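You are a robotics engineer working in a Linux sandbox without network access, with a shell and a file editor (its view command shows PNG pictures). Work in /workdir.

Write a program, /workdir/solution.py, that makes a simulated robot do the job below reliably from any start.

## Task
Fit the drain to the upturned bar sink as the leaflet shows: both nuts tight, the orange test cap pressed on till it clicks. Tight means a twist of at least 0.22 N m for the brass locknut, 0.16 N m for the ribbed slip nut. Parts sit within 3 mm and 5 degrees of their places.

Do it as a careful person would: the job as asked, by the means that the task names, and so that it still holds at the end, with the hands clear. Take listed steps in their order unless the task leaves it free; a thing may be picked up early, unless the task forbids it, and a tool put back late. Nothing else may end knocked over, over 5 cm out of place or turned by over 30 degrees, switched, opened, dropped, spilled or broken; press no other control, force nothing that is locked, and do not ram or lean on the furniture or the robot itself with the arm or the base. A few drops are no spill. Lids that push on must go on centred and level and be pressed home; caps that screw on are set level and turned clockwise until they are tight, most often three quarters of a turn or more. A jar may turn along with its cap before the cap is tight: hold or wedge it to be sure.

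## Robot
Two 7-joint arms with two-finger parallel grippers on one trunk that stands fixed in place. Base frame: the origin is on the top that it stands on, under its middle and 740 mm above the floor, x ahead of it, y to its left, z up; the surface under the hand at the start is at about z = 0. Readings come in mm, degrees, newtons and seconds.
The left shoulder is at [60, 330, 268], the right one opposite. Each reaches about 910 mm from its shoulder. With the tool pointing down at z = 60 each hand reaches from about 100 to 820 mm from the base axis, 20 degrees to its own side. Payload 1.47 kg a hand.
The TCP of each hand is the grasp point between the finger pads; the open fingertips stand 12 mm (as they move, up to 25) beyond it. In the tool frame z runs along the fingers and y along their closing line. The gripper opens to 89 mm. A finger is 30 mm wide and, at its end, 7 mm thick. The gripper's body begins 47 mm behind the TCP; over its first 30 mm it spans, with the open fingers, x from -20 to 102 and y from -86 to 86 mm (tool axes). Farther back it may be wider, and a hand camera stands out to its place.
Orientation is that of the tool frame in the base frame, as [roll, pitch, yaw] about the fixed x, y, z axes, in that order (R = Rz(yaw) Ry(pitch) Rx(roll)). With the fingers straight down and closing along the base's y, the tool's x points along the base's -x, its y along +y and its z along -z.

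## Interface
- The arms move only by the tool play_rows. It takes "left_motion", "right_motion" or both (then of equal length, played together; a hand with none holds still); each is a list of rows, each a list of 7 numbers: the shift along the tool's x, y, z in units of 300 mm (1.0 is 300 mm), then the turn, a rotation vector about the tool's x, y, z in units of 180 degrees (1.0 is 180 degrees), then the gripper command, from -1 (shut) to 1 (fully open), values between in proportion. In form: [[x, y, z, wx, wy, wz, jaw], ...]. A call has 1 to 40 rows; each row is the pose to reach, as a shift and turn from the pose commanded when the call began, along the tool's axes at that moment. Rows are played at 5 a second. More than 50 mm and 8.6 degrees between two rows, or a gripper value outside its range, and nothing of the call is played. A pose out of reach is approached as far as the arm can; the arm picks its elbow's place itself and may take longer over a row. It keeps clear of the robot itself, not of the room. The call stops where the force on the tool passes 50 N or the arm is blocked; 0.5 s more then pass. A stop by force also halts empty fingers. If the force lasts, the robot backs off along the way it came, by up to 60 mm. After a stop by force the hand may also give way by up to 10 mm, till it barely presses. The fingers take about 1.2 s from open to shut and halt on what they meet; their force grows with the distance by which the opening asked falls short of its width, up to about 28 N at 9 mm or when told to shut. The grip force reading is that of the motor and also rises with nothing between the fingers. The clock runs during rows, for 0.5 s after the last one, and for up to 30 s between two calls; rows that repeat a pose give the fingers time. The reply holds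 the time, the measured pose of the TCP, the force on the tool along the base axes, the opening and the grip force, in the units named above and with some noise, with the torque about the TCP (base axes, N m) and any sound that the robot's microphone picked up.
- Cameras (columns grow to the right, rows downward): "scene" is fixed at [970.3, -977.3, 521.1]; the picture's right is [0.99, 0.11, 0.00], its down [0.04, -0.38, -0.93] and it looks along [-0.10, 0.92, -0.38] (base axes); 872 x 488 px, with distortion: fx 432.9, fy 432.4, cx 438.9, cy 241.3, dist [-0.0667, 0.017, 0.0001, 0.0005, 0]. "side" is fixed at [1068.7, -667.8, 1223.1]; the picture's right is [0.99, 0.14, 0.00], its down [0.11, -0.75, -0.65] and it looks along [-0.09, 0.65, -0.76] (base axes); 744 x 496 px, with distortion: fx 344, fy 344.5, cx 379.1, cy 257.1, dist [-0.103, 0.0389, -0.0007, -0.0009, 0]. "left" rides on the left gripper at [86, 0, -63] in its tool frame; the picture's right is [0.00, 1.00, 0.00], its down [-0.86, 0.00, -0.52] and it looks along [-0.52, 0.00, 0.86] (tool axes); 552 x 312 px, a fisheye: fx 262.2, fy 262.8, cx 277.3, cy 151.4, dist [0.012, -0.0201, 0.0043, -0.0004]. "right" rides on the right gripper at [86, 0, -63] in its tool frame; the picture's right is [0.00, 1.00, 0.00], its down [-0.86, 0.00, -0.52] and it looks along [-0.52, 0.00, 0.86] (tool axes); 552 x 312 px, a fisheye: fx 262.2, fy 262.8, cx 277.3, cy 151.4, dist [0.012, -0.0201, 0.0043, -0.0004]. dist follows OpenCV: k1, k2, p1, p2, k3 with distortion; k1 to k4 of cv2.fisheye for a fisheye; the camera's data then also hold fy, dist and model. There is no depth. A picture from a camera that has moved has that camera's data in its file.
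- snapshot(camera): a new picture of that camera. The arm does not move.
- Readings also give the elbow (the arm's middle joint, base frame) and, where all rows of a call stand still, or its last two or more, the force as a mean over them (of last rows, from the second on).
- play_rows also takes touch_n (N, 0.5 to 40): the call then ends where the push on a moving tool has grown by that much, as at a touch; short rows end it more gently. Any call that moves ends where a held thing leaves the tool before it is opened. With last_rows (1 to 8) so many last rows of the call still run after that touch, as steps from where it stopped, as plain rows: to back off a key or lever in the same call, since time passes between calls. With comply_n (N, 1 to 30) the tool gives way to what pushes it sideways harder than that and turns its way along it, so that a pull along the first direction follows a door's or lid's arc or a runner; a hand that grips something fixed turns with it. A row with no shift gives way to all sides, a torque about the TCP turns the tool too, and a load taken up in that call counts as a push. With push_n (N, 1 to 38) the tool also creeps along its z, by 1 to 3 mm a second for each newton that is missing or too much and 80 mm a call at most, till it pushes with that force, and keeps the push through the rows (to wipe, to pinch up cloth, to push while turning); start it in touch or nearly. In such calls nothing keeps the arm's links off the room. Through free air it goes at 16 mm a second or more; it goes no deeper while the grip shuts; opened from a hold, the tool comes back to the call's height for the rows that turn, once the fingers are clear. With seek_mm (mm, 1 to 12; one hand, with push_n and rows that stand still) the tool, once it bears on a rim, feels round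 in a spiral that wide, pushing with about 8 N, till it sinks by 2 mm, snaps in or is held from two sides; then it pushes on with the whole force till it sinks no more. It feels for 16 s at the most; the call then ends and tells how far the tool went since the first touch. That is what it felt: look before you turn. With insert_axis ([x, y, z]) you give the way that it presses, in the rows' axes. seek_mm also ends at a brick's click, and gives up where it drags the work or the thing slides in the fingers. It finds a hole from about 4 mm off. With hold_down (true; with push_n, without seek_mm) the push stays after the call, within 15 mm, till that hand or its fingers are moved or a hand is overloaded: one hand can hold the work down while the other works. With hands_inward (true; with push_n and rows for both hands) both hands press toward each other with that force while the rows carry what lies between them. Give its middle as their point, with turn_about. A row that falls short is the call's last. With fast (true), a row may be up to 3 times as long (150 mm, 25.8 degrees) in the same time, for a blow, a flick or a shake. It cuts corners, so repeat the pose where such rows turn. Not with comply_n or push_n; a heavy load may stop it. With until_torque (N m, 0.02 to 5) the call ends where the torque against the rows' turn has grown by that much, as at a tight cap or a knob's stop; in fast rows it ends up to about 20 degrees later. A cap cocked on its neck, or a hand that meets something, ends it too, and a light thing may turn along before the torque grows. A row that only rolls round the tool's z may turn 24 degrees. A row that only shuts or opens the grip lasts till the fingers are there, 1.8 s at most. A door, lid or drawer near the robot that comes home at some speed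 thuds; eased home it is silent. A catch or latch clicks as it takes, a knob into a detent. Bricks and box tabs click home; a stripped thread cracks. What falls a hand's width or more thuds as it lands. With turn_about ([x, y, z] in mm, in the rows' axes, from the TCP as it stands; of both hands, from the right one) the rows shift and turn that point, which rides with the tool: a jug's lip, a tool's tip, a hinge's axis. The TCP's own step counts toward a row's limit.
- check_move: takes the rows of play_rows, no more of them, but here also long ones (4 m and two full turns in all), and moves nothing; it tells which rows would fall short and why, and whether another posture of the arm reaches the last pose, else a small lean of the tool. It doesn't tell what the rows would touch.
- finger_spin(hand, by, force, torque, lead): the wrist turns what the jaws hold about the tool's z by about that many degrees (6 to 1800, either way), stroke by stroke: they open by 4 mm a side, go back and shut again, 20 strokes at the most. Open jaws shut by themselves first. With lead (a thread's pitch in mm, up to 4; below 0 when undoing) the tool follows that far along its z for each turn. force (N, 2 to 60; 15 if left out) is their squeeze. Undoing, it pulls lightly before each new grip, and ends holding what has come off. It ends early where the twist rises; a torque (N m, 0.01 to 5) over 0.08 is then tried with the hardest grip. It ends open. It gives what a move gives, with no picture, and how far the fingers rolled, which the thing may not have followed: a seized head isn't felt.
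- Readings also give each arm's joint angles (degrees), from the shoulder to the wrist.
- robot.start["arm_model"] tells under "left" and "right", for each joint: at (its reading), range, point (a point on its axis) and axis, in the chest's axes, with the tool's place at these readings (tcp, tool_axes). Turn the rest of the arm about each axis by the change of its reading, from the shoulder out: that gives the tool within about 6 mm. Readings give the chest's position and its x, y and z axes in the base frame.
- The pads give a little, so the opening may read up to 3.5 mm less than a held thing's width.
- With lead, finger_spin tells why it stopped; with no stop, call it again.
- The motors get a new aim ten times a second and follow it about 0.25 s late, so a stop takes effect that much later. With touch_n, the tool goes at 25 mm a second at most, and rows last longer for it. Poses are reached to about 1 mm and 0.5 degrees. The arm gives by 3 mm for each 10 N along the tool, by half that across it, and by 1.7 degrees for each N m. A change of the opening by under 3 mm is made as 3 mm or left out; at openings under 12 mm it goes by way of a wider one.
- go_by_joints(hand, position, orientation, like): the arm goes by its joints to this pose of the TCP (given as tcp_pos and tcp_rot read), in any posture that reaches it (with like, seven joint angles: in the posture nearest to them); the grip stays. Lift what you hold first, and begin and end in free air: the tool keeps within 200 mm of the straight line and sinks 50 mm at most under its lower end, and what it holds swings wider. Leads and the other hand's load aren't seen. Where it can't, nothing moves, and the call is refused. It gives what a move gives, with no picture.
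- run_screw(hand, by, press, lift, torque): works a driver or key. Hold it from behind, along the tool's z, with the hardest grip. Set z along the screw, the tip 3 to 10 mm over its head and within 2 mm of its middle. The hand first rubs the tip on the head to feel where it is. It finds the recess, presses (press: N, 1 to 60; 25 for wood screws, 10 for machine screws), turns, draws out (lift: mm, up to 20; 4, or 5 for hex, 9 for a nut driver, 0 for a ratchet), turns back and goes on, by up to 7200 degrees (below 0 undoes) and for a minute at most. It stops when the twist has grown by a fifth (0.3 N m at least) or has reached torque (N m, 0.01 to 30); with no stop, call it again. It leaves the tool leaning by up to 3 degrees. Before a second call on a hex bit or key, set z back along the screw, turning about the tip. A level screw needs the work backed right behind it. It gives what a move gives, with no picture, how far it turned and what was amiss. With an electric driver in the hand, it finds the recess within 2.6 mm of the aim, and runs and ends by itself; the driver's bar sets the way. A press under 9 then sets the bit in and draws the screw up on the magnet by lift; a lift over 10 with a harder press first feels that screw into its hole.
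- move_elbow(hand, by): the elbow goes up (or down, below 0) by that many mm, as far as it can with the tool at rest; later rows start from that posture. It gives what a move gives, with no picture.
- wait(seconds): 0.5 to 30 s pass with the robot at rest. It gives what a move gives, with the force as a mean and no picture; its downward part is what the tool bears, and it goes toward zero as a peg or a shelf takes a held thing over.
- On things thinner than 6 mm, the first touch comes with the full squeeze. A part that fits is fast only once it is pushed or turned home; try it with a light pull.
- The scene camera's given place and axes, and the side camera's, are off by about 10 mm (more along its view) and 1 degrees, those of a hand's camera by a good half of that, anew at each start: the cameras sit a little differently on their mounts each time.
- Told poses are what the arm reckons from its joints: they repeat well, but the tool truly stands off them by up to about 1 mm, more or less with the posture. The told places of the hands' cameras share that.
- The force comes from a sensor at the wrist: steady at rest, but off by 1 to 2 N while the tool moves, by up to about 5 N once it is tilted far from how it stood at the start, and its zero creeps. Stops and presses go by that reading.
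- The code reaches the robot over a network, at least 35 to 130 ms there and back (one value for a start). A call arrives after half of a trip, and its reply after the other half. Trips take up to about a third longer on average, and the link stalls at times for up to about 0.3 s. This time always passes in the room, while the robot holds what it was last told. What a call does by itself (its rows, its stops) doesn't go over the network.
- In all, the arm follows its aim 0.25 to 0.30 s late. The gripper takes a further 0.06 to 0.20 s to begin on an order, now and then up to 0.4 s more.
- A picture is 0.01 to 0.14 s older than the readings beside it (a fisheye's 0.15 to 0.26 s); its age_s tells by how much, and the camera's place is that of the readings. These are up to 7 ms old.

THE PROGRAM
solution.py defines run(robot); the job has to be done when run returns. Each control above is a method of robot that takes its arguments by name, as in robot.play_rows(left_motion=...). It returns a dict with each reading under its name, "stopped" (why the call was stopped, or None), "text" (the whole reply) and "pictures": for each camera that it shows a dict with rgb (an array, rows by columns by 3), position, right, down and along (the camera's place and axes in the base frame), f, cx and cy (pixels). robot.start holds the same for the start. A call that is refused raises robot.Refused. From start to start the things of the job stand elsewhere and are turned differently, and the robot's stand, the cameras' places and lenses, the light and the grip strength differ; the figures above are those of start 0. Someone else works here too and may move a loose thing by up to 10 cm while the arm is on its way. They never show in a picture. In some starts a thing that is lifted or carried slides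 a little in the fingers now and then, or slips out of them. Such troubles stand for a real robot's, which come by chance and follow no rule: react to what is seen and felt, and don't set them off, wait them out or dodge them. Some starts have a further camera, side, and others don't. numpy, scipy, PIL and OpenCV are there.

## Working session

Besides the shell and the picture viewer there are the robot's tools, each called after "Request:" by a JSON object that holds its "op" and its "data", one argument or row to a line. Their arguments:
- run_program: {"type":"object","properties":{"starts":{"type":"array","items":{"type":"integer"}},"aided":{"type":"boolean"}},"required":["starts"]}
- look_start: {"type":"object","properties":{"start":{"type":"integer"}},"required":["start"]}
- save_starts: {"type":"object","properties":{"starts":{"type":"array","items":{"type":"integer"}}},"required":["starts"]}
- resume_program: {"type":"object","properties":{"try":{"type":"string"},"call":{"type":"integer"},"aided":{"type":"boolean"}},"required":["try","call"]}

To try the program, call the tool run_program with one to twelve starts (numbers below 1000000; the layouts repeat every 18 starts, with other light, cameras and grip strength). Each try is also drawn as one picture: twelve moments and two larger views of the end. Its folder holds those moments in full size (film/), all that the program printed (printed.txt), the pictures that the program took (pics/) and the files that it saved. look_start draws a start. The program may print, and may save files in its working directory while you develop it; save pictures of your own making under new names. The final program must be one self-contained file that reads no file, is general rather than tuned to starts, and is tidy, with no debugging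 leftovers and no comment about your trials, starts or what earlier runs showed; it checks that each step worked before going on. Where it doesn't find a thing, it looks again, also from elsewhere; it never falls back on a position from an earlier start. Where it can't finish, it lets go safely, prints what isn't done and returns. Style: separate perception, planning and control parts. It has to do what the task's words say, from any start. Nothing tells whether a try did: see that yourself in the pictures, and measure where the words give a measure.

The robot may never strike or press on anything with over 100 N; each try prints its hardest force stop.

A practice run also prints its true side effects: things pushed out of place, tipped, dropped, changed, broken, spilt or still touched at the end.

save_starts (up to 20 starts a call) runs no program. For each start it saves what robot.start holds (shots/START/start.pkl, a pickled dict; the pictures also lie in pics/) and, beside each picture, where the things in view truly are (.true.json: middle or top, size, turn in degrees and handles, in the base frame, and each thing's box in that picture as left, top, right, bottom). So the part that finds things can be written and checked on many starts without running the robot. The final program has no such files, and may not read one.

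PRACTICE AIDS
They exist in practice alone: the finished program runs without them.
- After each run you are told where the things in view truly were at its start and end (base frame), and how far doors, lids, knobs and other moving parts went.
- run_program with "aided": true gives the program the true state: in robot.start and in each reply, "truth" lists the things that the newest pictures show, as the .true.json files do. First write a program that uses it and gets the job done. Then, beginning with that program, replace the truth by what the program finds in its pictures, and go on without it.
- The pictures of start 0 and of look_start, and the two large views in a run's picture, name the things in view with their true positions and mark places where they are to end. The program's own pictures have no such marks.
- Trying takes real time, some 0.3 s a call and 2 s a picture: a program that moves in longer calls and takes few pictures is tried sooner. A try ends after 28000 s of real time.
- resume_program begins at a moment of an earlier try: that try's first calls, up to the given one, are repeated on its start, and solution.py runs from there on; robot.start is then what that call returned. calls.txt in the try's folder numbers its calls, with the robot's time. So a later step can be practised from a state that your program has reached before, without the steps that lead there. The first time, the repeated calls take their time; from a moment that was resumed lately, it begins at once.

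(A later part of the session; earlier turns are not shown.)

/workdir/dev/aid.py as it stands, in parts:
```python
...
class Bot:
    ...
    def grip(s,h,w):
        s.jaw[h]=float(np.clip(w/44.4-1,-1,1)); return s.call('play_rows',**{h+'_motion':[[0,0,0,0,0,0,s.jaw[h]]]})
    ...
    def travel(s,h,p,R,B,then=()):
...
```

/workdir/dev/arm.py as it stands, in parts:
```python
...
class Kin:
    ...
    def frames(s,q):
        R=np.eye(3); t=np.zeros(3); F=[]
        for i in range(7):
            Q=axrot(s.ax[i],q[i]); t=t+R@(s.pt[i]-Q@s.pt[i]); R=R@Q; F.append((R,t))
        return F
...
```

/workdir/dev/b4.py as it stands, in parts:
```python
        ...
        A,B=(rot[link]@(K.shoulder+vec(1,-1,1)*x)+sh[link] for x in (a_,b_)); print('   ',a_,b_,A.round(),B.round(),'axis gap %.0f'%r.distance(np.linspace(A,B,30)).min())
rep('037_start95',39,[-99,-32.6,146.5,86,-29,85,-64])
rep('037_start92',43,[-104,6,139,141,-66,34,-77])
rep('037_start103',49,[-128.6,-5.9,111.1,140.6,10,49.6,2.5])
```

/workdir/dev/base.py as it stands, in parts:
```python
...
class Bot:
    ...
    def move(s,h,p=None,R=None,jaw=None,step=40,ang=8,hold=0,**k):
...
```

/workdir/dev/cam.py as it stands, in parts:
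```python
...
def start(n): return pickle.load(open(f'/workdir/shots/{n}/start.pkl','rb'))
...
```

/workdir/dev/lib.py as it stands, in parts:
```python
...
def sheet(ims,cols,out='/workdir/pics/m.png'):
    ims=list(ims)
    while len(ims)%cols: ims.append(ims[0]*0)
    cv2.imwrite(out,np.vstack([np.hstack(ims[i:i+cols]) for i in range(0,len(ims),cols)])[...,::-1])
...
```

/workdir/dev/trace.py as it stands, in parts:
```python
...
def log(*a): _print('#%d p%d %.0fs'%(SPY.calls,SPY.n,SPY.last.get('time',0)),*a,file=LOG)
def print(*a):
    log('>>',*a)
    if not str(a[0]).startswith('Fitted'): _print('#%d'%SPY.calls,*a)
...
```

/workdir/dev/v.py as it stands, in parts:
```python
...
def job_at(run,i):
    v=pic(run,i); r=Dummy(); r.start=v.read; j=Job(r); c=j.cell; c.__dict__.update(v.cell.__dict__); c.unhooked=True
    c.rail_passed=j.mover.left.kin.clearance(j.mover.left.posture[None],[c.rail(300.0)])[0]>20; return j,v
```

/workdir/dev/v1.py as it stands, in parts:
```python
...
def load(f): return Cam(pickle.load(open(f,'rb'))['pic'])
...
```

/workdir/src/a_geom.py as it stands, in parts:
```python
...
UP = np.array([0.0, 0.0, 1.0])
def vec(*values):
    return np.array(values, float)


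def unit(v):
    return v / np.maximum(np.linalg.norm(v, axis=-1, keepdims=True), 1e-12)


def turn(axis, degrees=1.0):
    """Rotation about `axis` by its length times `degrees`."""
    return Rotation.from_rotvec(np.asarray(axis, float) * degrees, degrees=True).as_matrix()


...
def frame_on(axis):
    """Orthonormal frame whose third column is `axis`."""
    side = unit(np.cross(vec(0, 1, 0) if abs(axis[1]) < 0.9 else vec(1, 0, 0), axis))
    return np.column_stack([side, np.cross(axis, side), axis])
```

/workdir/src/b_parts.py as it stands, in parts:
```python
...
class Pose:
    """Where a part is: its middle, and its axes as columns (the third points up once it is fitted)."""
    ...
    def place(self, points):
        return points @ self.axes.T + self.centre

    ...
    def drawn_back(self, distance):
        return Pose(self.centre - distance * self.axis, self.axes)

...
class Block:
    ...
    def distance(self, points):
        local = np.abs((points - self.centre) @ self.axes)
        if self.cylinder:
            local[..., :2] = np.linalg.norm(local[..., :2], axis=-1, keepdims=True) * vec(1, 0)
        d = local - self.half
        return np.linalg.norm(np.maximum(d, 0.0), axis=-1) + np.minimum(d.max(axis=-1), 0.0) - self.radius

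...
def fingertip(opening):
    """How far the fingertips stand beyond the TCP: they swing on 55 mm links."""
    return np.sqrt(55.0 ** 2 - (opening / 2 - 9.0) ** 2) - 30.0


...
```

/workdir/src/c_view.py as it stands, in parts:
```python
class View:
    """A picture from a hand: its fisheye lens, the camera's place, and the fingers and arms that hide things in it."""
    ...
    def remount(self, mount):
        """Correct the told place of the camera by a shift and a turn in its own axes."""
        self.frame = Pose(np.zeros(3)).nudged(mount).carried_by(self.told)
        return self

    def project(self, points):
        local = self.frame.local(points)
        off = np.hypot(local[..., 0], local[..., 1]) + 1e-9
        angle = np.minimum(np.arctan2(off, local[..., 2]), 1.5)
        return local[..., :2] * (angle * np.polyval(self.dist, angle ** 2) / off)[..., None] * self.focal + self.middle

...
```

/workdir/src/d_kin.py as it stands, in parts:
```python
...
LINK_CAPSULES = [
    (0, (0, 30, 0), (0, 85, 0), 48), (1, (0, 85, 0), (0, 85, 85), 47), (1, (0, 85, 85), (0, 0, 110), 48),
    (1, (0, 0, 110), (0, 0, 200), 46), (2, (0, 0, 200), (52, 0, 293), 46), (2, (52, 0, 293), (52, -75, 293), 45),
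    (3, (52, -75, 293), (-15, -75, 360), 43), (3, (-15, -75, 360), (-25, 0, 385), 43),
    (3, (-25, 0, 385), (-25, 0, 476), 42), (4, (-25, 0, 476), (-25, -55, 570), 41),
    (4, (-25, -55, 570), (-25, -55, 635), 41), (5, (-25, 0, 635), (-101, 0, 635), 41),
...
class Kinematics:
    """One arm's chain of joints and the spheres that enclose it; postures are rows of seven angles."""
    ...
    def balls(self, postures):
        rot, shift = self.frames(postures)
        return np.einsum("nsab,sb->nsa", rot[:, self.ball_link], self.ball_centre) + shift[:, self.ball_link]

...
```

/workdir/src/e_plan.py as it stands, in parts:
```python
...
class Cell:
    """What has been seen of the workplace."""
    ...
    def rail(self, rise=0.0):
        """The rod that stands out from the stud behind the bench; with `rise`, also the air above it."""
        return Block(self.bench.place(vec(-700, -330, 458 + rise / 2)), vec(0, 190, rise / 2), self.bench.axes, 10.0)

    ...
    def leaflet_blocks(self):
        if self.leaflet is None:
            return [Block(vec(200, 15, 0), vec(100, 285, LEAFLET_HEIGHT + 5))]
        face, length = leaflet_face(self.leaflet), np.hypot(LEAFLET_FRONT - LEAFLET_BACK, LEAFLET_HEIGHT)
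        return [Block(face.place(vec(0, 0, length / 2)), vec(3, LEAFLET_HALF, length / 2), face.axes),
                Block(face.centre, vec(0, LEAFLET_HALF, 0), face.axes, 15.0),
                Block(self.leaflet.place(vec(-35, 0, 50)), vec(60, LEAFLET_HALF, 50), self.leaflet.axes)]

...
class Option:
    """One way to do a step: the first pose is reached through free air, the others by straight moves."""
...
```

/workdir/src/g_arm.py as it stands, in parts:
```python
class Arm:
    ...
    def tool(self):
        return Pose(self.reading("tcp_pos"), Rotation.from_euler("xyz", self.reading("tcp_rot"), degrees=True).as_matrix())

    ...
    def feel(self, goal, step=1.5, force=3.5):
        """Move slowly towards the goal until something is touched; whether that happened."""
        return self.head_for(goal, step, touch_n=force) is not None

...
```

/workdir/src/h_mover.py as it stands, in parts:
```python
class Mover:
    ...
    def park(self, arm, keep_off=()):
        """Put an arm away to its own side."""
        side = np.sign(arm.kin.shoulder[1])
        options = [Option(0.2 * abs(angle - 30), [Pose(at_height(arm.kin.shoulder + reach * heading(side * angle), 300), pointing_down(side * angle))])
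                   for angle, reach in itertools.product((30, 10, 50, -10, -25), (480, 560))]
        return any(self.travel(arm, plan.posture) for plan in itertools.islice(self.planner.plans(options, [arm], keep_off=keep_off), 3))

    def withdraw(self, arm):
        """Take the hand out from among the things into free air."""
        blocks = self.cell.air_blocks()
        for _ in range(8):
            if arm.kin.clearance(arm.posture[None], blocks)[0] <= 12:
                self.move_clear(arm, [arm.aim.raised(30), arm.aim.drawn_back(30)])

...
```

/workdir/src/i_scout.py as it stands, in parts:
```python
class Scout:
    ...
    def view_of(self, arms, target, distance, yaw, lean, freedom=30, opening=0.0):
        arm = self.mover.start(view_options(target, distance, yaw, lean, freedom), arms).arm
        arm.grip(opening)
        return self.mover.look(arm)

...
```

```bash
cd /workdir; python dev/sum.py 037_start104 037_start96 037_start90 037_start107 2>&1 | cut -c1-400; cat runs/038_start92/log.txt | cut -c1-170 | head -70
```

```text
== 037_start104
   #260 p30 392s >> Setback: the fingers did not close on the tailpiece washer.
   #278 p31 421s sight_again tailpiece washer [389.3 488.4 21.5] t31.9 y-9 s=0.19| err [ 56.3 -68.6 15.5] t0 y-45.0
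   #278 p31 421s >> Setback: the tailpiece washer is no longer where it was.
   T1441(.18 .62 .47) p45:probes1 p46:probes4 T1441(.26 .27 .33 .30 .26 .32 .32) | min again 0.19 held 1.09 stack 0.44 on_stack 1.26 | end #529 p55 847s
== 037_start96
   #264 p29 389s >> Setback: the fingers did not close on the tailpiece washer.
   #276 p30 407s sight_again tailpiece washer [519.7 266. 15.2] t0.0 y2 s=0.09| err [-40.3 25. 9.2] t0 y54.0
   #276 p30 407s >> Setback: the tailpiece washer is no longer where it was.
   #376 p45 552s sight_on_stack slip nut [480.1 44.8 153.1] t13.3 y-92 s=1.42| err [0.1 0.8 4.1] t0 y87.0
   T1452(.24 .67 .27 .92 .34 .92 .67) T1442(.15 .26 .05 .29 .11 .81 .83) | min again 0.09 held 1.37 stack 0.50 on_stack 1.42 | end #549 p54 850s
== 037_start90
   #246 p26 355s >> Setback: the fingers did not close on the locknut.
   #255 p27 366s sight_stack [479.7 39.8 140. ] t0.0 y17 s=0.09| err [ 31.7 -31.2 0. ] t0 y-79.0
   #255 p27 366s >> Setback: the sink is no longer where it was.
   #549 p55 864s sight_stack [447.6 72. 140. ] t0.0 y12 s=0.56| err [ 0.6 2. -0. ] t0 y-79.0
   T278(.16 .59 -.00 .51 .21 .81 .57) T1447(.26 .26 .23 .31 .26 .59 .55) | min again 1.31 held 1.27 stack 0.09 on_stack 1.54 | end #552 p55 869s
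== 037_start107
   #63 p12 93s    stopped play_rows stopped in row 1 (left hand): the held thing left the tool; the commanded pose is now the measured one
   #63 p12 93s    text play_rows ['stopped in row 1 (left hand): the held thing left the tool; the commanded pose is now the measured one']
   #65 p12 96s >> Setback: the fingers did not close on the rubber gasket.
   #451 p48 780s sight_again test cap [714.5 367.3 21.8] t0.7 y-0 s=1.62| err [0.5 0.3 2.8] t0 y-145.0
   #457 p49 786s sight_again test cap [714.6 367.3 21.5] t1.0 y-0 s=1.66| err [0.6 0.3 2.5] t0 y-145.0
   #465 p50 799s sight_held test cap from [ 0.4 -0. 18.3] ax0.0 to [ 0.3 -0.2 18.6] t179.2 y16 s=1.66 ax-0.7 | err [ 1. 0.4 -2.5] t0
   T1441(.40 .43 .56 .63) T1455(.29 .31 .20 .32 .29 .34 .25) | min again 1.14 held 1.11 stack 0.38 on_stack 1.43 | end #505 p53 858s
#4 p0 578s feel False left [491.8 112.6 160.7] F[ 2.4 -0.9 -0.2] w61.2 short 0.4 
#6 p0 580s open 0 tw 0.24 F [ 2.2 -0.7 -0.5] Ft [ 0.9 -2.2 -0. ] Tt x100 [-35.6 -13.   -0.1] q [-112.  -28.  147.   99.  -16.   80.  -49.]
#8 p0 583s open 10 tw 0.23 F [ 2.  -0.7 -0.6] Ft [ 0.6 -2.1  0.3] Tt x100 [-35.   -9.3   0.7] q [-111.  -24.  148.  105.  -22.   74.  -53.]
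#10 p0 585s open 20 tw 0.20 F [ 1.6 -0.8 -0.3] Ft [ 0.3 -1.8  0.1] Tt x100 [-29.4  -5.3   0.2] q [-109.  -19.  148.  112.  -28.   68.  -56.]
#12 p0 587s open 30 tw 0.12 F [ 1.1 -0.2 -0.4] Ft [-0.1 -1.1  0.5] Tt x100 [-18.7   1.9   0.7] q [-107.  -14.  147.  118.  -34.   62.  -60.]
#14 p0 589s open 40 tw 0.11 F [ 0.7 -0.7 -0.6] Ft [ 0.4 -1.   0.4] Tt x100 [-16.5  -4.6   0.2] q [-105.  -10.  146.  124.  -41.   56.  -63.]
#16 p0 591s open 50 tw 0.08 F [ 0.  -0.8 -0.7] Ft [ 0.8 -0.6  0.2] Tt x100 [-11.8 -10.5   0.3] q [-104.   -5.  144.  130.  -48.   50.  -67.]
#18 p0 594s open 60 tw 0.06 F [-0.5 -0.9 -0.7] Ft [ 1.1 -0.5  0. ] Tt x100 [-10.2 -13.9   0.3] q [-104.   -0.  142.  135.  -55.   44.  -71.]
#20 p0 596s open 70 tw 0.08 F [-0.6 -0.9 -0.6] Ft [ 1.1 -0.6 -0.1] Tt x100 [-11.3 -13.8  -0.1] q [-104.    4.  140.  139.  -63.   37.  -75.]
#21 p0 597s    stopped play_rows stopped in row 2 (left hand): the arm was blocked (upper arm on something outside); the commanded pose is now the measured one
#21 p0 597s    text play_rows ['the left upper arm leant on something, up to 25 N', 'stopped in row 2 (left hand): the arm was blocked (upper arm on something outside); t
```

```bash
cd /workdir; cat dev/b5.py; cat dev/mq.py; ls runs/040_start95 runs/039_start95; cat runs/040_start95/log.txt | cut -c1-200; cat runs/039_start95/log.txt | cut -c1-200 | tail -20
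```

```text
exec(open('/workdir/dev/v.py').read())
run=sys.argv[1]; ims=[]
for f in sorted(glob.glob(f'runs/{run}/p_*.pkl')):
    d=pickle.load(open(f,'rb')); v=load(f).remount(d['mount']); c=Cell(Pose(*d['state']['bench'])); r=c.rail()
    im=cv2.resize(v.image.astype(np.uint8),None,fx=1.5,fy=1.5,interpolation=cv2.INTER_CUBIC)
    for p in v.project(r.centre+np.outer(np.arange(-190,191,38),r.axes[:,1])): cv2.circle(im,tuple(int(x) for x in (p+0.5)*1.5),2,(0,255,0),-1)
    ims.append(im)
sheet(ims,2)
import glob,pickle,cv2,numpy as np,sys
# usage: mq.py run:idx,idx run:idx ...   (run = 018 or 022_start3)
ims=[]; full='-f' in sys.argv
for a in sys.argv[1:]:
    if a=='-f': continue
    run,idx=a.split(':')
    for i in idx.split(','):
        f=glob.glob(f'/workdir/runs/{run if "_" in run else run+"*"}/p_{int(i):03d}_*.pkl')[0]; d=pickle.load(open(f,'rb')); im=d['pic']['rgb']
        ims.append(cv2.putText((im if full else im[:,80:472]).copy(),f'{run}:{i} {d.get("tag","")}',(5,16),0,0.5,(255,255,0),1))
n=3 if full else 4
while len(ims)%n: ims.append(ims[0]*0)
cv2.imwrite('/workdir/pics/m.png',np.vstack([np.hstack(ims[i:i+n]) for i in range(0,len(ims),n)])[...,::-1])
runs/039_start95:
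calls.pkl
calls.txt
film.png
log.txt
printed.txt
solution.py

runs/040_start95:
calls.pkl
calls.txt
film
film.png
log.txt
p_001_right.pkl
pics
printed.txt
solution.py
#2 p0 496s    stopped move_elbow stopped (left hand): the arm was blocked (upper arm on something outside); the commanded pose is now the measured one
#2 p0 496s    text move_elbow ['left hand out of reach, approached as far as the arm can: row 1', 'the left upper arm leant on something, up to 39 N', 'stopped (left hand): the arm was blocked (upper 
#2 p0 496s elbow [-103.   -31.4  150.7   88.7  -31.6   83.2  -61.6] [128.1, 149.1, 493.9]
#4 p0 500s park True left 
#7 p0 505s start right c14/9 q[ 10   5  34  68  45 115  92] [228.6  66.9 565.2] t135.0 y-30 
#0 p0 494s start [504.7  15.5 211. ] q [-101.   -31.8  147.    91.8  -30.7   79.5  -61.9] pred None gaps [ 26. 100.  50.  36.]
#1 p0 496s still [504.7  15.5 211. ] q [-101.   -31.8  147.    91.8  -30.7   79.5  -61.9] pred None gaps [ 26. 100.  50.  36.]
#2 p0 497s back [499.8   8.3 218.4] q [-100.3  -32.   146.9   90.3  -30.2   81.1  -62.3] pred [-100.6  -32.1  147.2   89.9  -30.2   81.3  -62.3] gaps [ 25. 100.  49.  35.]
#3 p0 498s back [495.6   0.6 226.4] q [-99.7 -32.4 146.8  88.4 -29.6  82.9 -62.8] pred [-100.   -32.5  147.1   88.1  -29.7   83.   -62.7] gaps [ 24. 100.  48.  33.]
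#4 p0 499s back [490.4  -7.9 233.9] q [-99.1 -32.9 146.8  86.5 -29.1  84.6 -63.2] pred [-99.4 -32.9 147.   86.2 -29.1  84.7 -63.2] gaps [ 24. 100.  46.  32.]
#5 p0 500s    text play_rows ['the left upper arm leant on something, up to 15 N']
#5 p0 500s up [491.4  -7.2 250.1] q [-98.7 -32.2 146.   85.2 -29.1  86.  -64.4] pred [-99.1 -32.3 146.5  84.9 -29.2  86.3 -64.4] gaps [ 22. 100.  46.  32.]
#6 p0 500s    text play_rows ['the left upper arm leant on something, up to 41 N']
#6 p0 500s up [493.4  -3.8 263.1] q [-98.5 -31.9 145.1  83.8 -29.1  87.6 -65.7] pred [-98.6 -31.8 145.8  83.4 -29.2  87.8 -65.6] gaps [ 22. 100.  46.  32.]
#7 p0 502s    stopped play_rows stopped in row 1 (left hand): the arm was blocked (upper arm on something outside); the commanded pose is now the measured one
#7 p0 502s    text play_rows ['the left upper arm leant on something, up to 57 N', 'stopped in row 1 (left hand): the arm was blocked (upper arm on something outside); the commanded pose is now the me
```

```bash
cd /workdir; cat > dev/b5.py <<'EOF'
exec(open('/workdir/dev/v.py').read())
View.wood_tone=lambda s:np.zeros(3)
run=sys.argv[1]; ims=[]
for f in sorted(glob.glob(f'runs/{run}/p_*.pkl')):
    d=pickle.load(open(f,'rb')); v=load(f).remount(d['mount']); c=Cell(Pose(*d['state']['bench'])); r=c.rail()
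    im=cv2.resize(v.image.astype(np.uint8),None,fx=2,fy=2,interpolation=cv2.INTER_CUBIC)
    for p in v.project(r.centre+np.outer(np.arange(-190,191,38),r.axes[:,1])): cv2.circle(im,tuple(int(x) for x in (p+0.5)*2),2,(0,255,0),-1)
    ims.append(im); print(r.centre,r.axes[:,1],v.frame.centre)
sheet(ims,min(2,len(ims)))
EOF
python dev/b5.py 040_start95; ls runs/040_start95/film runs/040_start95/pics
```

```text
[  0.09 323.68 458.03] [-0.  1. -0.] [321.39  15.22 551.1 ]
runs/040_start95/film:
00_0s.png
01_22s.png
02_54s.png
03_82s.png
04_104s.png
05_133s.png
06_165s.png
07_208s.png
08_260s.png
09_342s.png
10_425s.png
11_509s.png

runs/040_start95/pics:
383_right.json
383_right.png
```

View /workdir/pics/m.png

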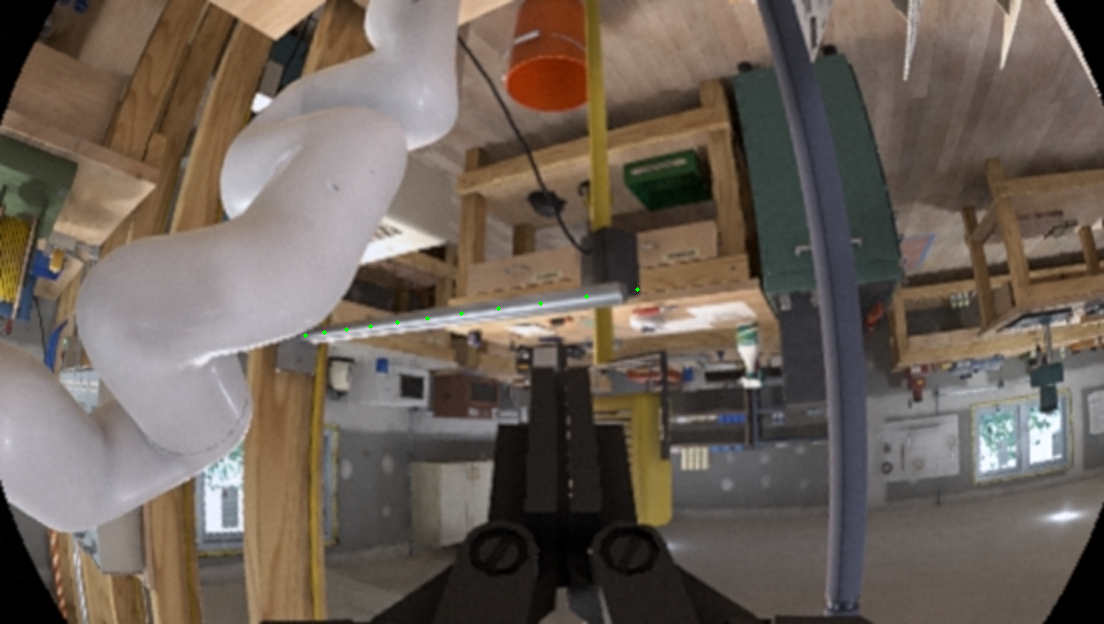

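```bash
cd /workdir; cat > dev/b6.py <<'EOF'
exec(open('/workdir/dev/v.py').read())
View.wood_tone=lambda s:np.zeros(3)
f='runs/040_start95/p_001_right.pkl'
d=pickle.load(open(f,'rb')); v=load(f).remount(d['mount']); r=d['read']
k=Kinematics(r,'left'); q=vec(*r['left_joint angles']); print(q,r['left_elbow'],k.shoulder)
im=cv2.resize(v.image.astype(np.uint8),None,fx=2,fy=2,interpolation=cv2.INTER_CUBIC)
b=k.balls(q[None])[0]
cols={0:(255,0,0),1:(0,255,0),2:(0,0,255),3:(255,255,0),4:(0,255,255),5:(255,0,255),6:(0,0,0)}
for c,ra,l in zip(b,k.ball_radius,k.ball_link):
    ray=c-v.frame.centre; D=np.linalg.norm(ray); F=frame_on(unit(ray)); a=np.radians(np.arange(0,361,10))
    pts=c-unit(ray)*ra*ra/D+(np.cos(a)[:,None]*F[:,0]+np.sin(a)[:,None]*F[:,1])*ra*np.sqrt(1-(ra/D)**2)
    cv2.polylines(im,[((v.project(pts)+0.5)*2).astype(np.int32)],False,cols[l],1)
sheet([im],1)
print(r['arm_model']['left']); print(r['arm_model']['right'])
EOF
python dev/b6.py
```

```text
[-163.3  -28.2  117.3   83.2   25.1   83.8  -15.8] [226.1, 328.9, 515.1] [ 59.8 330.  267.8]
{'at': [22.23, -45.32, 9.8, 141.25, 6.92, 83.72, -151.69], 'range': [[-175.0, 175.0], [-116.0, 118.0], [-175.0, 175.0], [-3.0, 181.0], [-175.0, 175.0], [-95.0, 178.0], [-175.0, 175.0]], 'point': [[60.0, 330.0, 0.0], [60.0, 330.0, 0.0], [-132.8, 408.8, 206.1], [-102.5, 386.8, 242.9], [199.9, 212.6, 281.7], [199.9, 212.6, 281.7], [266.8, 176.6, 184.6]], 'axis': [[0.0, 0.0, -1.0], [0.3783, 0.9257, 0.0], [0.6582, -0.2689, -0.7032], [0.4835, 0.8669, 0.121], [-0.8745, 0.4724, 0.1099], [0.4754, 0.8798, 0.0012], [-0.0001, -0.0013, 1.0]], 'slides': [False, False, False, False, False, False, False], 'tcp': [266.8, 176.8, 34.8], 'tool_axes': [[-1.0, 0.0013, -0.0001], [0.0013, 1.0, 0.0013], [0.0001, 0.0013, -1.0]]}
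{'at': [53.11, -16.72, -14.38, 113.74, -4.09, 82.46, -140.09], 'range': [[-175.0, 175.0], [-116.0, 118.0], [-175.0, 175.0], [-3.0, 181.0], [-175.0, 175.0], [-95.0, 178.0], [-175.0, 175.0]], 'point': [[60.0, -330.0, 0.0], [60.0, -330.0, 0.0], [9.4, -397.4, 280.6], [49.1, -366.3, 295.3], [321.1, -146.5, 327.3], [321.1, -146.5, 327.3], [379.4, -97.7, 230.3]], 'axis': [[0.0, 0.0, 1.0], [-0.7998, 0.6003, 0.0], [-0.1727, -0.2301, 0.9577], [-0.6319, 0.7718, 0.0715], [0.7612, 0.6353, -0.1304], [-0.6407, 0.7678, 0.0007], [0.0003, 0.0011, -1.0]], 'slides': [False, False, False, False, False, False, False], 'tcp': [379.5, -97.6, 80.5], 'tool_axes': [[-1.0, 0.0011, -0.0003], [0.0011, 1.0, 0.0011], [0.0003, 0.0011, -1.0]]}
```

View /workdir/pics/m.png

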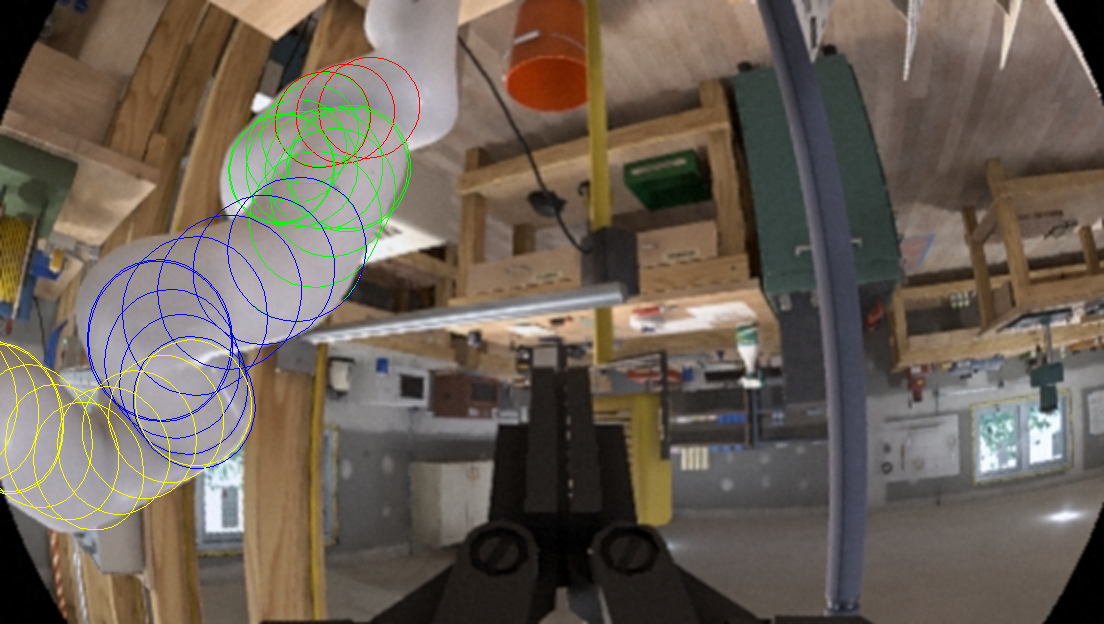

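```bash
cd /workdir; cat > dev/b7.py <<'EOF'
exec(open('/workdir/dev/v.py').read())
View.wood_tone=lambda s:np.zeros(3)
HULL=[(1,(0,85,85),(0,0,200),46),(1,(0,85,0),(0,0,110),46),(2,(0,0,200),(52,-75,293),45),(3,(52,-75,293),(-25,0,476),42),(3,(-15,-75,360),(-25,0,476),42),(5,(-25,0,635),(-101,0,732),41)]
def rep(run,i,qs):
    j,v=job_at(run,i); c=j.cell
    k0=Kinematics(v.read,'left'); n=len(LINK_CAPSULES); 
    for q in qs:
        q=vec(*q); rot,sh=(a[0] for a in k0.frames(q[None])); out=[]
        for l,a,b,r in LINK_CAPSULES[:8]+HULL:
            P=np.linspace(k0.shoulder+vec(1,-1,1)*a,k0.shoulder+vec(1,-1,1)*b,40)@rot[l].T+sh[l]
            out.append([(B.distance(P)-r).min() for B in (c.rail(),c.leaflet_blocks()[1])])
        out=np.array(out).round().astype(int); print(run,q[:4],'rod',out[:8,0],out[8:,0],'leaf',out[:,1].min())
rep('037_start95',30,[(-99.1,-32.9,146.8,86.5,-29,84,-63),(-98.7,-32.2,146,85.2,-29,86,-64),(-98.5,-31.9,145.1,83.8,-29,87,-65),(-103,-31.4,150.7,88.7,-31,83,-61),(-101,-31.8,147,91.8,-30,79,-62)])
rep('037_start92',55,[(-104,0,142,135,-55,44,-71),(-104,4,140,139,-63,37,-75)])
EOF
python dev/b7.py; grep -n "leant" runs/0[23]*/log.txt | cut -c1-200 | head -20; python - <<'EOF'
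import pickle
f=open('/workdir/runs/038_start92/calls.pkl','rb') if __import__('os').path.exists('/workdir/runs/038_start92/calls.pkl') else None
while f:
    try: n,name,k,r=pickle.load(f)
    except EOFError: break
    if 'leant' in r['text']: print(n,r['left_joint angles'])
EOF
tail -5 runs/038_start92/log.txt | cut -c1-250
```

```text
037_start95 [-99.1 -32.9 146.8  86.5] rod [152 135  62  24  24  68 131 160] [ 24  64  25 132 188 379] leaf 32
037_start95 [-98.7 -32.2 146.   85.2] rod [152 134  61  23  22  67 130 159] [ 23  63  23 131 187 377] leaf 32
037_start95 [-98.5 -31.9 145.1  83.8] rod [152 134  60  22  22  67 130 159] [ 22  62  23 131 187 377] leaf 32
037_start95 [-103.   -31.4  150.7   88.7] rod [152 136  63  29  29  77 140 167] [ 29  65  30 141 198 380] leaf 37
037_start95 [-101.   -31.8  147.    91.8] rod [152 135  62  26  26  74 135 166] [ 26  64  27 136 195 380] leaf 35
037_start92 [-104.    0.  142.  135.] rod [152 121  43   5   6  90 128 165] [  6  45   7 129 193 302] leaf 44
037_start92 [-104.    4.  140.  139.] rod [152 120  42   2   3  89 123 163] [  3  44   4 124 188 294] leaf 44
runs/037_start103/log.txt:201:#412 p49 641s    text play_rows ['the left upper arm leant on something, up to 51 N', 'stopped in row 2 (left hand): the arm was blocked (upper arm on something outside);
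runs/037_start95/log.txt:158:#328 p39 496s    text play_rows ['the left upper arm leant on something, up to 49 N', 'stopped in row 4 (left hand): the arm was blocked (upper arm on something outside); 
runs/038_start92/log.txt:11:#21 p0 597s    text play_rows ['the left upper arm leant on something, up to 25 N', 'stopped in row 2 (left hand): the arm was blocked (upper arm on something outside); the
runs/039_start95/log.txt:6:#5 p0 500s    text play_rows ['the left upper arm leant on something, up to 15 N']
runs/039_start95/log.txt:8:#6 p0 500s    text play_rows ['the left upper arm leant on something, up to 41 N']
runs/039_start95/log.txt:11:#7 p0 502s    text play_rows ['the left upper arm leant on something, up to 57 N', 'stopped in row 1 (left hand): the arm was blocked (upper arm on something outside); the 
#16 p0 591s open 50 tw 0.08 F [ 0.  -0.8 -0.7] Ft [ 0.8 -0.6  0.2] Tt x100 [-11.8 -10.5   0.3] q [-104.   -5.  144.  130.  -48.   50.  -67.]
#18 p0 594s open 60 tw 0.06 F [-0.5 -0.9 -0.7] Ft [ 1.1 -0.5  0. ] Tt x100 [-10.2 -13.9   0.3] q [-104.   -0.  142.  135.  -55.   44.  -71.]
#20 p0 596s open 70 tw 0.08 F [-0.6 -0.9 -0.6] Ft [ 1.1 -0.6 -0.1] Tt x100 [-11.3 -13.8  -0.1] q [-104.    4.  140.  139.  -63.   37.  -75.]
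#21 p0 597s    stopped play_rows stopped in row 2 (left hand): the arm was blocked (upper arm on something outside); the commanded pose is now the measured one
#21 p0 597s    text play_rows ['the left upper arm leant on something, up to 25 N', 'stopped in row 2 (left hand): the arm was blocked (upper arm on something outside); the commanded pose is now the measured one']
```

```bash
cd /workdir; python - <<'EOF'
import cv2
im=cv2.imread('runs/039_start95/film.png'); print(im.shape)
EOF
cat runs/039_start95/printed.txt | cut -c1-300 | tail; sed -n 195,203p runs/037_start103/log.txt | cut -c1-200
```

```text
(1000, 1280, 3)
                    ~~^^^^^^^^^^^^^^^^^
  File "solution.py", line 2479, in go
    for i in range(3): mv(a.aim.raised(15),'up')
                       ~~^^^^^^^^^^^^^^^^^^^^^^^
  File "solution.py", line 2475, in mv
    pred=a.kin.follow(a.posture[None],a.tool,goal)[0][-1,0]; a.move(goal,step); line(tag,pred)
                                                             ~~~~~~^^^^^^^^^^^
  File "solution.py", line 1604, in move
    raise Setback(f"the {self.name} arm was stopped: {stopped}")
<run_path>.Setback: the left arm was stopped: stopped in row 1 (left hand): the arm was blocked (upper arm on something outside); the commanded pose is now the measured one
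#398 p48 618s nearby_grasp opt c11 [392.1 426.2  26.7] t168.0 y28 
#404 p49 626s sight_again slip nut [389.2 424.3   9.1] t0.0 y0 s=1.50| err [1.2 0.3 0.1] t0 y-25.0 
#404 p49 626s look_closer [389.  424.4   9.1] t0.0 y0 
#404 p49 626s nearby_grasp opt c11 [392.3 426.1  26.7] t168.0 y28 
#409 p49 635s feel False left [391.9 425.5  27. ] F[-0.4 -0.8 -0.3] w64.9 short 0.6 
#412 p49 641s    stopped play_rows stopped in row 2 (left hand): the arm was blocked (upper arm on something outside); the commanded pose is now the measured one
#412 p49 641s    text play_rows ['the left upper arm leant on something, up to 51 N', 'stopped in row 2 (left hand): the arm was blocked (upper arm on something outside); the commanded pose is now the
#412 p49 641s >> Setback: the left arm was stopped: stopped in row 2 (left hand): the arm was blocked (upper arm on something outside); the commanded pose is now the measured one.
#418 p49 650s park True right 
```

View /workdir/runs/039_start95/film.png

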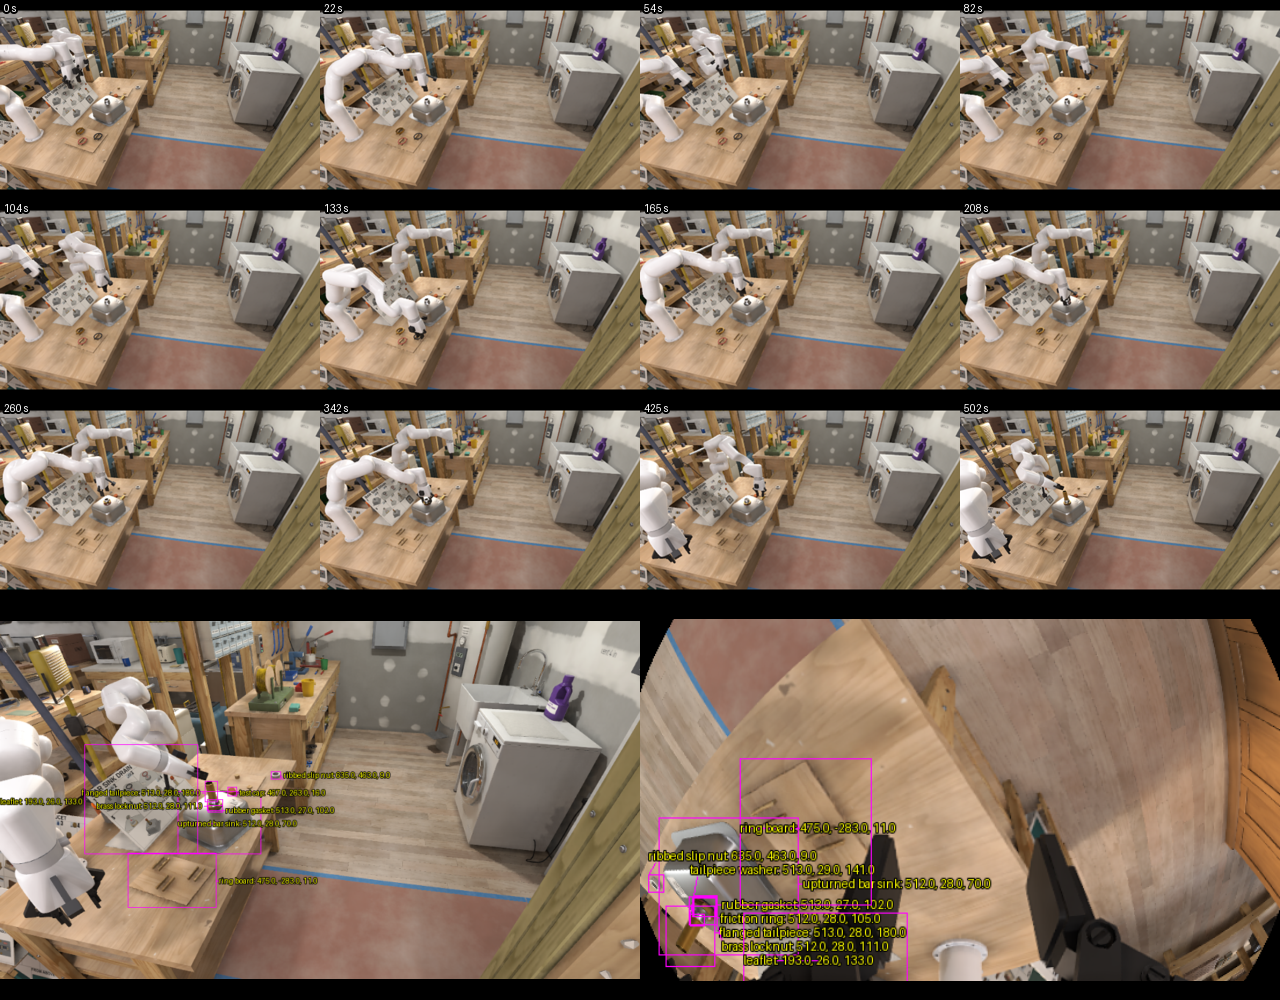

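```bash
cd /workdir; cat > dev/t1.py <<'EOF'
def go(job,a):
    c=job.cell; m=job.mover; a.asked_opening=47.0; job.fitter.grasp=None; r=m.right; r.wood=a.wood=np.zeros(3)
    m.withdraw(a) if 0 else None
    a.move(a.aim.drawn_back(15))
    m.travel(a,vec(-140,-28,130,85,0,80,-30))
    m.park(a); log('left',a.posture); log('rod',c.rail().centre)
    r.grip(0.0)
    for y,z in ((150,458),(190,458),(230,458),(270,458),(230,425),(230,395),(190,425),(230,490)):
        tip=c.bench.place(vec(-700,y-655,z)); opts=[]
        for yaw in (0,-20,-35):
          for roll in (0,180):
            axes=turn(UP,yaw)@np.column_stack([vec(0,0,1),vec(0,1,0),vec(-1,0,0)])@turn(UP,roll)
            p=Pose(tip+vec(90,0,0)-axes[:,2]*fingertip(0),axes); opts.append(Option(abs(yaw),[p]))
        try:
            plan=m.start(opts,[r]); p=plan.option.poses[0]
            t=r.feel(Pose(p.centre-vec(115,0,0),p.axes),step=3.0,force=3.0)
            log('PROBE',y,z,t,'tip',r.tool.place(vec(0,0,fingertip(0))),'model',tip,'axis',r.tool.axis,r.force)
            r.move(p)
        except Setback as e: log('no',e)
    for target,d,yaw,lean in (((0,200,458),330,-50,-40),((0,200,458),260,-20,0)):
        try: job.scout.view_of([m.right],c.bench.place(vec(*target)-vec(700,655,0)),d,yaw,lean,30)
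        except Setback as e: log('no',e)
EOF
python dev/res.py 037_start95 39 dev/t1.py; grep -n "snapshot" runs/037_start95/calls.txt | sed -n 38,41p; sed -n 322,330p runs/037_start95/calls.txt | cut -c1-120
```

```text
call 319
315:315 475.0 s snapshot
319:319 482.8 s snapshot
339:339 508.8 s snapshot
343:343 513.3 s snapshot
322 487.1 s play_rows
323 488.0 s play_rows
324 488.8 s play_rows
325 489.6 s play_rows
326 492.5 s play_rows
327 493.7 s play_rows
328 495.9 s play_rows
329 496.9 s play_rows
330 497.9 s play_rows
```

Request:
{"op": "resume_program", "data": {
  "try": "037_start95",
  "call": 327,
  "aided": true
}}

```text
start 95: the program ran to its end; ended at 576 s after 32 calls; force stops 0; side effects: none; picture: runs/041_start95/film.png
truly, at the start (base frame, mm): upturned bar sink middle [512.0, 29.0, 70.0], turned 161.0 degrees; rubber gasket middle [559.0, -259.0, 23.0], turned 82.0 degrees; friction ring middle [470.0, -317.0, 22.0], turned 82.0 degrees; tailpiece washer middle [386.0, 319.0, 11.0], turned 130.0 degrees; flanged tailpiece middle [549.0, 218.0, 17.0], turned -5.0 degrees; brass locknut middle [401.0, -237.0, 27.0], turned 82.0 degrees; ribbed slip nut middle [635.0, 463.0, 9.0], turned 164.0 degrees; test cap middle [467.0, 263.0, 16.0], turned -70.0 degrees; leaflet middle [192.0, 26.0, 133.0], turned 89.0 degrees; ring board middle [475.0, -283.0, 11.0], turned 82.0 degrees; pipe board middle [490.0, 360.0, 15.0], turned 90.0 degrees
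truly, at the end (base frame, mm): upturned bar sink middle [512.0, 28.0, 70.0], turned 161.0 degrees; rubber gasket middle [513.0, 27.0, 102.0], turned 7.0 degrees; friction ring middle [512.0, 28.0, 105.0], turned 0.0 degrees; tailpiece washer middle [513.0, 29.0, 141.0], turned 31.0 degrees; flanged tailpiece middle [513.0, 28.0, 180.0], turned 143.0 degrees; brass locknut middle [512.0, 28.0, 111.0], turned 158.0 degrees; ribbed slip nut middle [635.0, 463.0, 9.0], turned 164.0 degrees; test cap middle [467.0, 263.0, 16.0], turned -70.0 degrees; pipe board middle [490.0, 360.0, 15.0], turned 90.0 degrees
truly, parts that move: work light head turns from 0 (shut) to 60 (open) degrees: 0 at the start, 0 to 0 on the way, 0 at the end
solution.py:1680: UserWarning: Gimbal lock detected. Setting third angle to zero since it is not possible to uniquely determine all angles.
  if all(self.follow_leg(arm, waypoint) for waypoint in self.planner.route(arm, posture)):
```

```bash
cd /workdir; grep -v feel runs/041_start95/log.txt | cut -c1-220; python dev/b5.py 041_start95
```

```text
#3 p0 498s park True left 
#3 p0 498s left [-163.2  -28.3  117.1   83.1   25.    83.8  -15.9]
#3 p0 498s rod [  0.1 323.7 458. ]
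#5 p0 502s park True left 
#8 p0 508s start right c25/0 q[ 15  31  54  88  60 108  74] [114.6 148.7 458. ] t90.0 y90 
#9 p0 514s PROBE 150 458 True tip [  8.2 147.7 457.5] model [  0.3 148.7 458. ] axis [-1.  0. -0.] [-0.2  0.1  0.1]
#10 p0 516s park False left 
#11 p0 518s start right c38/20 q[ 21  11  37 104  79  99  67] [113.1 180.4 458. ] t90.0 y70 
#12 p0 524s PROBE 190 458 True tip [  9.9 188.8 457.8] model [  0.3 188.7 458. ] axis [-0.9  0.3  0. ] [ 0.   0.  -0.5]
#13 p0 526s park False left 
#13 p0 526s park False left 
#13 p0 526s park False left 
#13 p0 526s park False left 
#13 p0 526s park False left 
#13 p0 526s park False left 
#13 p0 526s no no safe way there was found
#13 p0 526s park False left 
#13 p0 526s park False left 
#13 p0 526s park False left 
#13 p0 526s park False left 
#13 p0 526s park False left 
#13 p0 526s park False left 
#13 p0 526s no no safe way there was found
#13 p0 526s park False left 
#14 p0 531s start right c46/35 q[ 22   5  38 115  90  85  61] [110.1 214.8 425. ] t90.0 y55 
#15 p0 539s PROBE 230 425 False tip [-25.6 229.2 425.3] model [  0.2 228.7 425. ] axis [-0.8  0.6 -0. ] [-0.1  0.2  0.3]
#16 p0 541s park False left 
#21 p0 549s start right c37/20 q[  23   23   42  100   73   90 -117] [113.  220.4 395. ] t90.0 y0 
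#22 p0 552s    text play_rows ['right hand out of reach, approached as far as the arm can: row 13 (row 13: the arm would meet the other arm; short by 5.0 mm and 0.0 degrees)']
#22 p0 552s PROBE 230 395 True tip [ 55.8 228.5 395.2] model [  0.2 228.7 395. ] axis [-0.9  0.3  0. ] [-0.6  0.4  0.5]
#23 p0 553s park False left 
#24 p0 555s start right c24/20 q[  22   13   36  106   77   98 -117] [113.1 180.4 425. ] t90.0 y0 
#25 p0 563s PROBE 190 425 False tip [-25.1 188.5 425.4] model [  0.3 188.7 425. ] axis [-0.9  0.3  0. ] [-0.6  0.4 -0.1]
#26 p0 565s park False left 
#26 p0 565s park False left 
#26 p0 565s park False left 
#26 p0 565s park False left 
#26 p0 565s park False left 
#26 p0 565s park False left 
#26 p0 565s no no safe way there was found
#29 p0 570s park True left 
#30 p0 575s start right c6/0 q[ 23 -25  18  93  50 104 105] [132.6  40.9 571.6] t140.0 y-50 
#32 p1 576s no no safe way there was found
[  0.09 323.68 458.03] [-0.  1. -0.] [202.07 -39.91 566.86]
```

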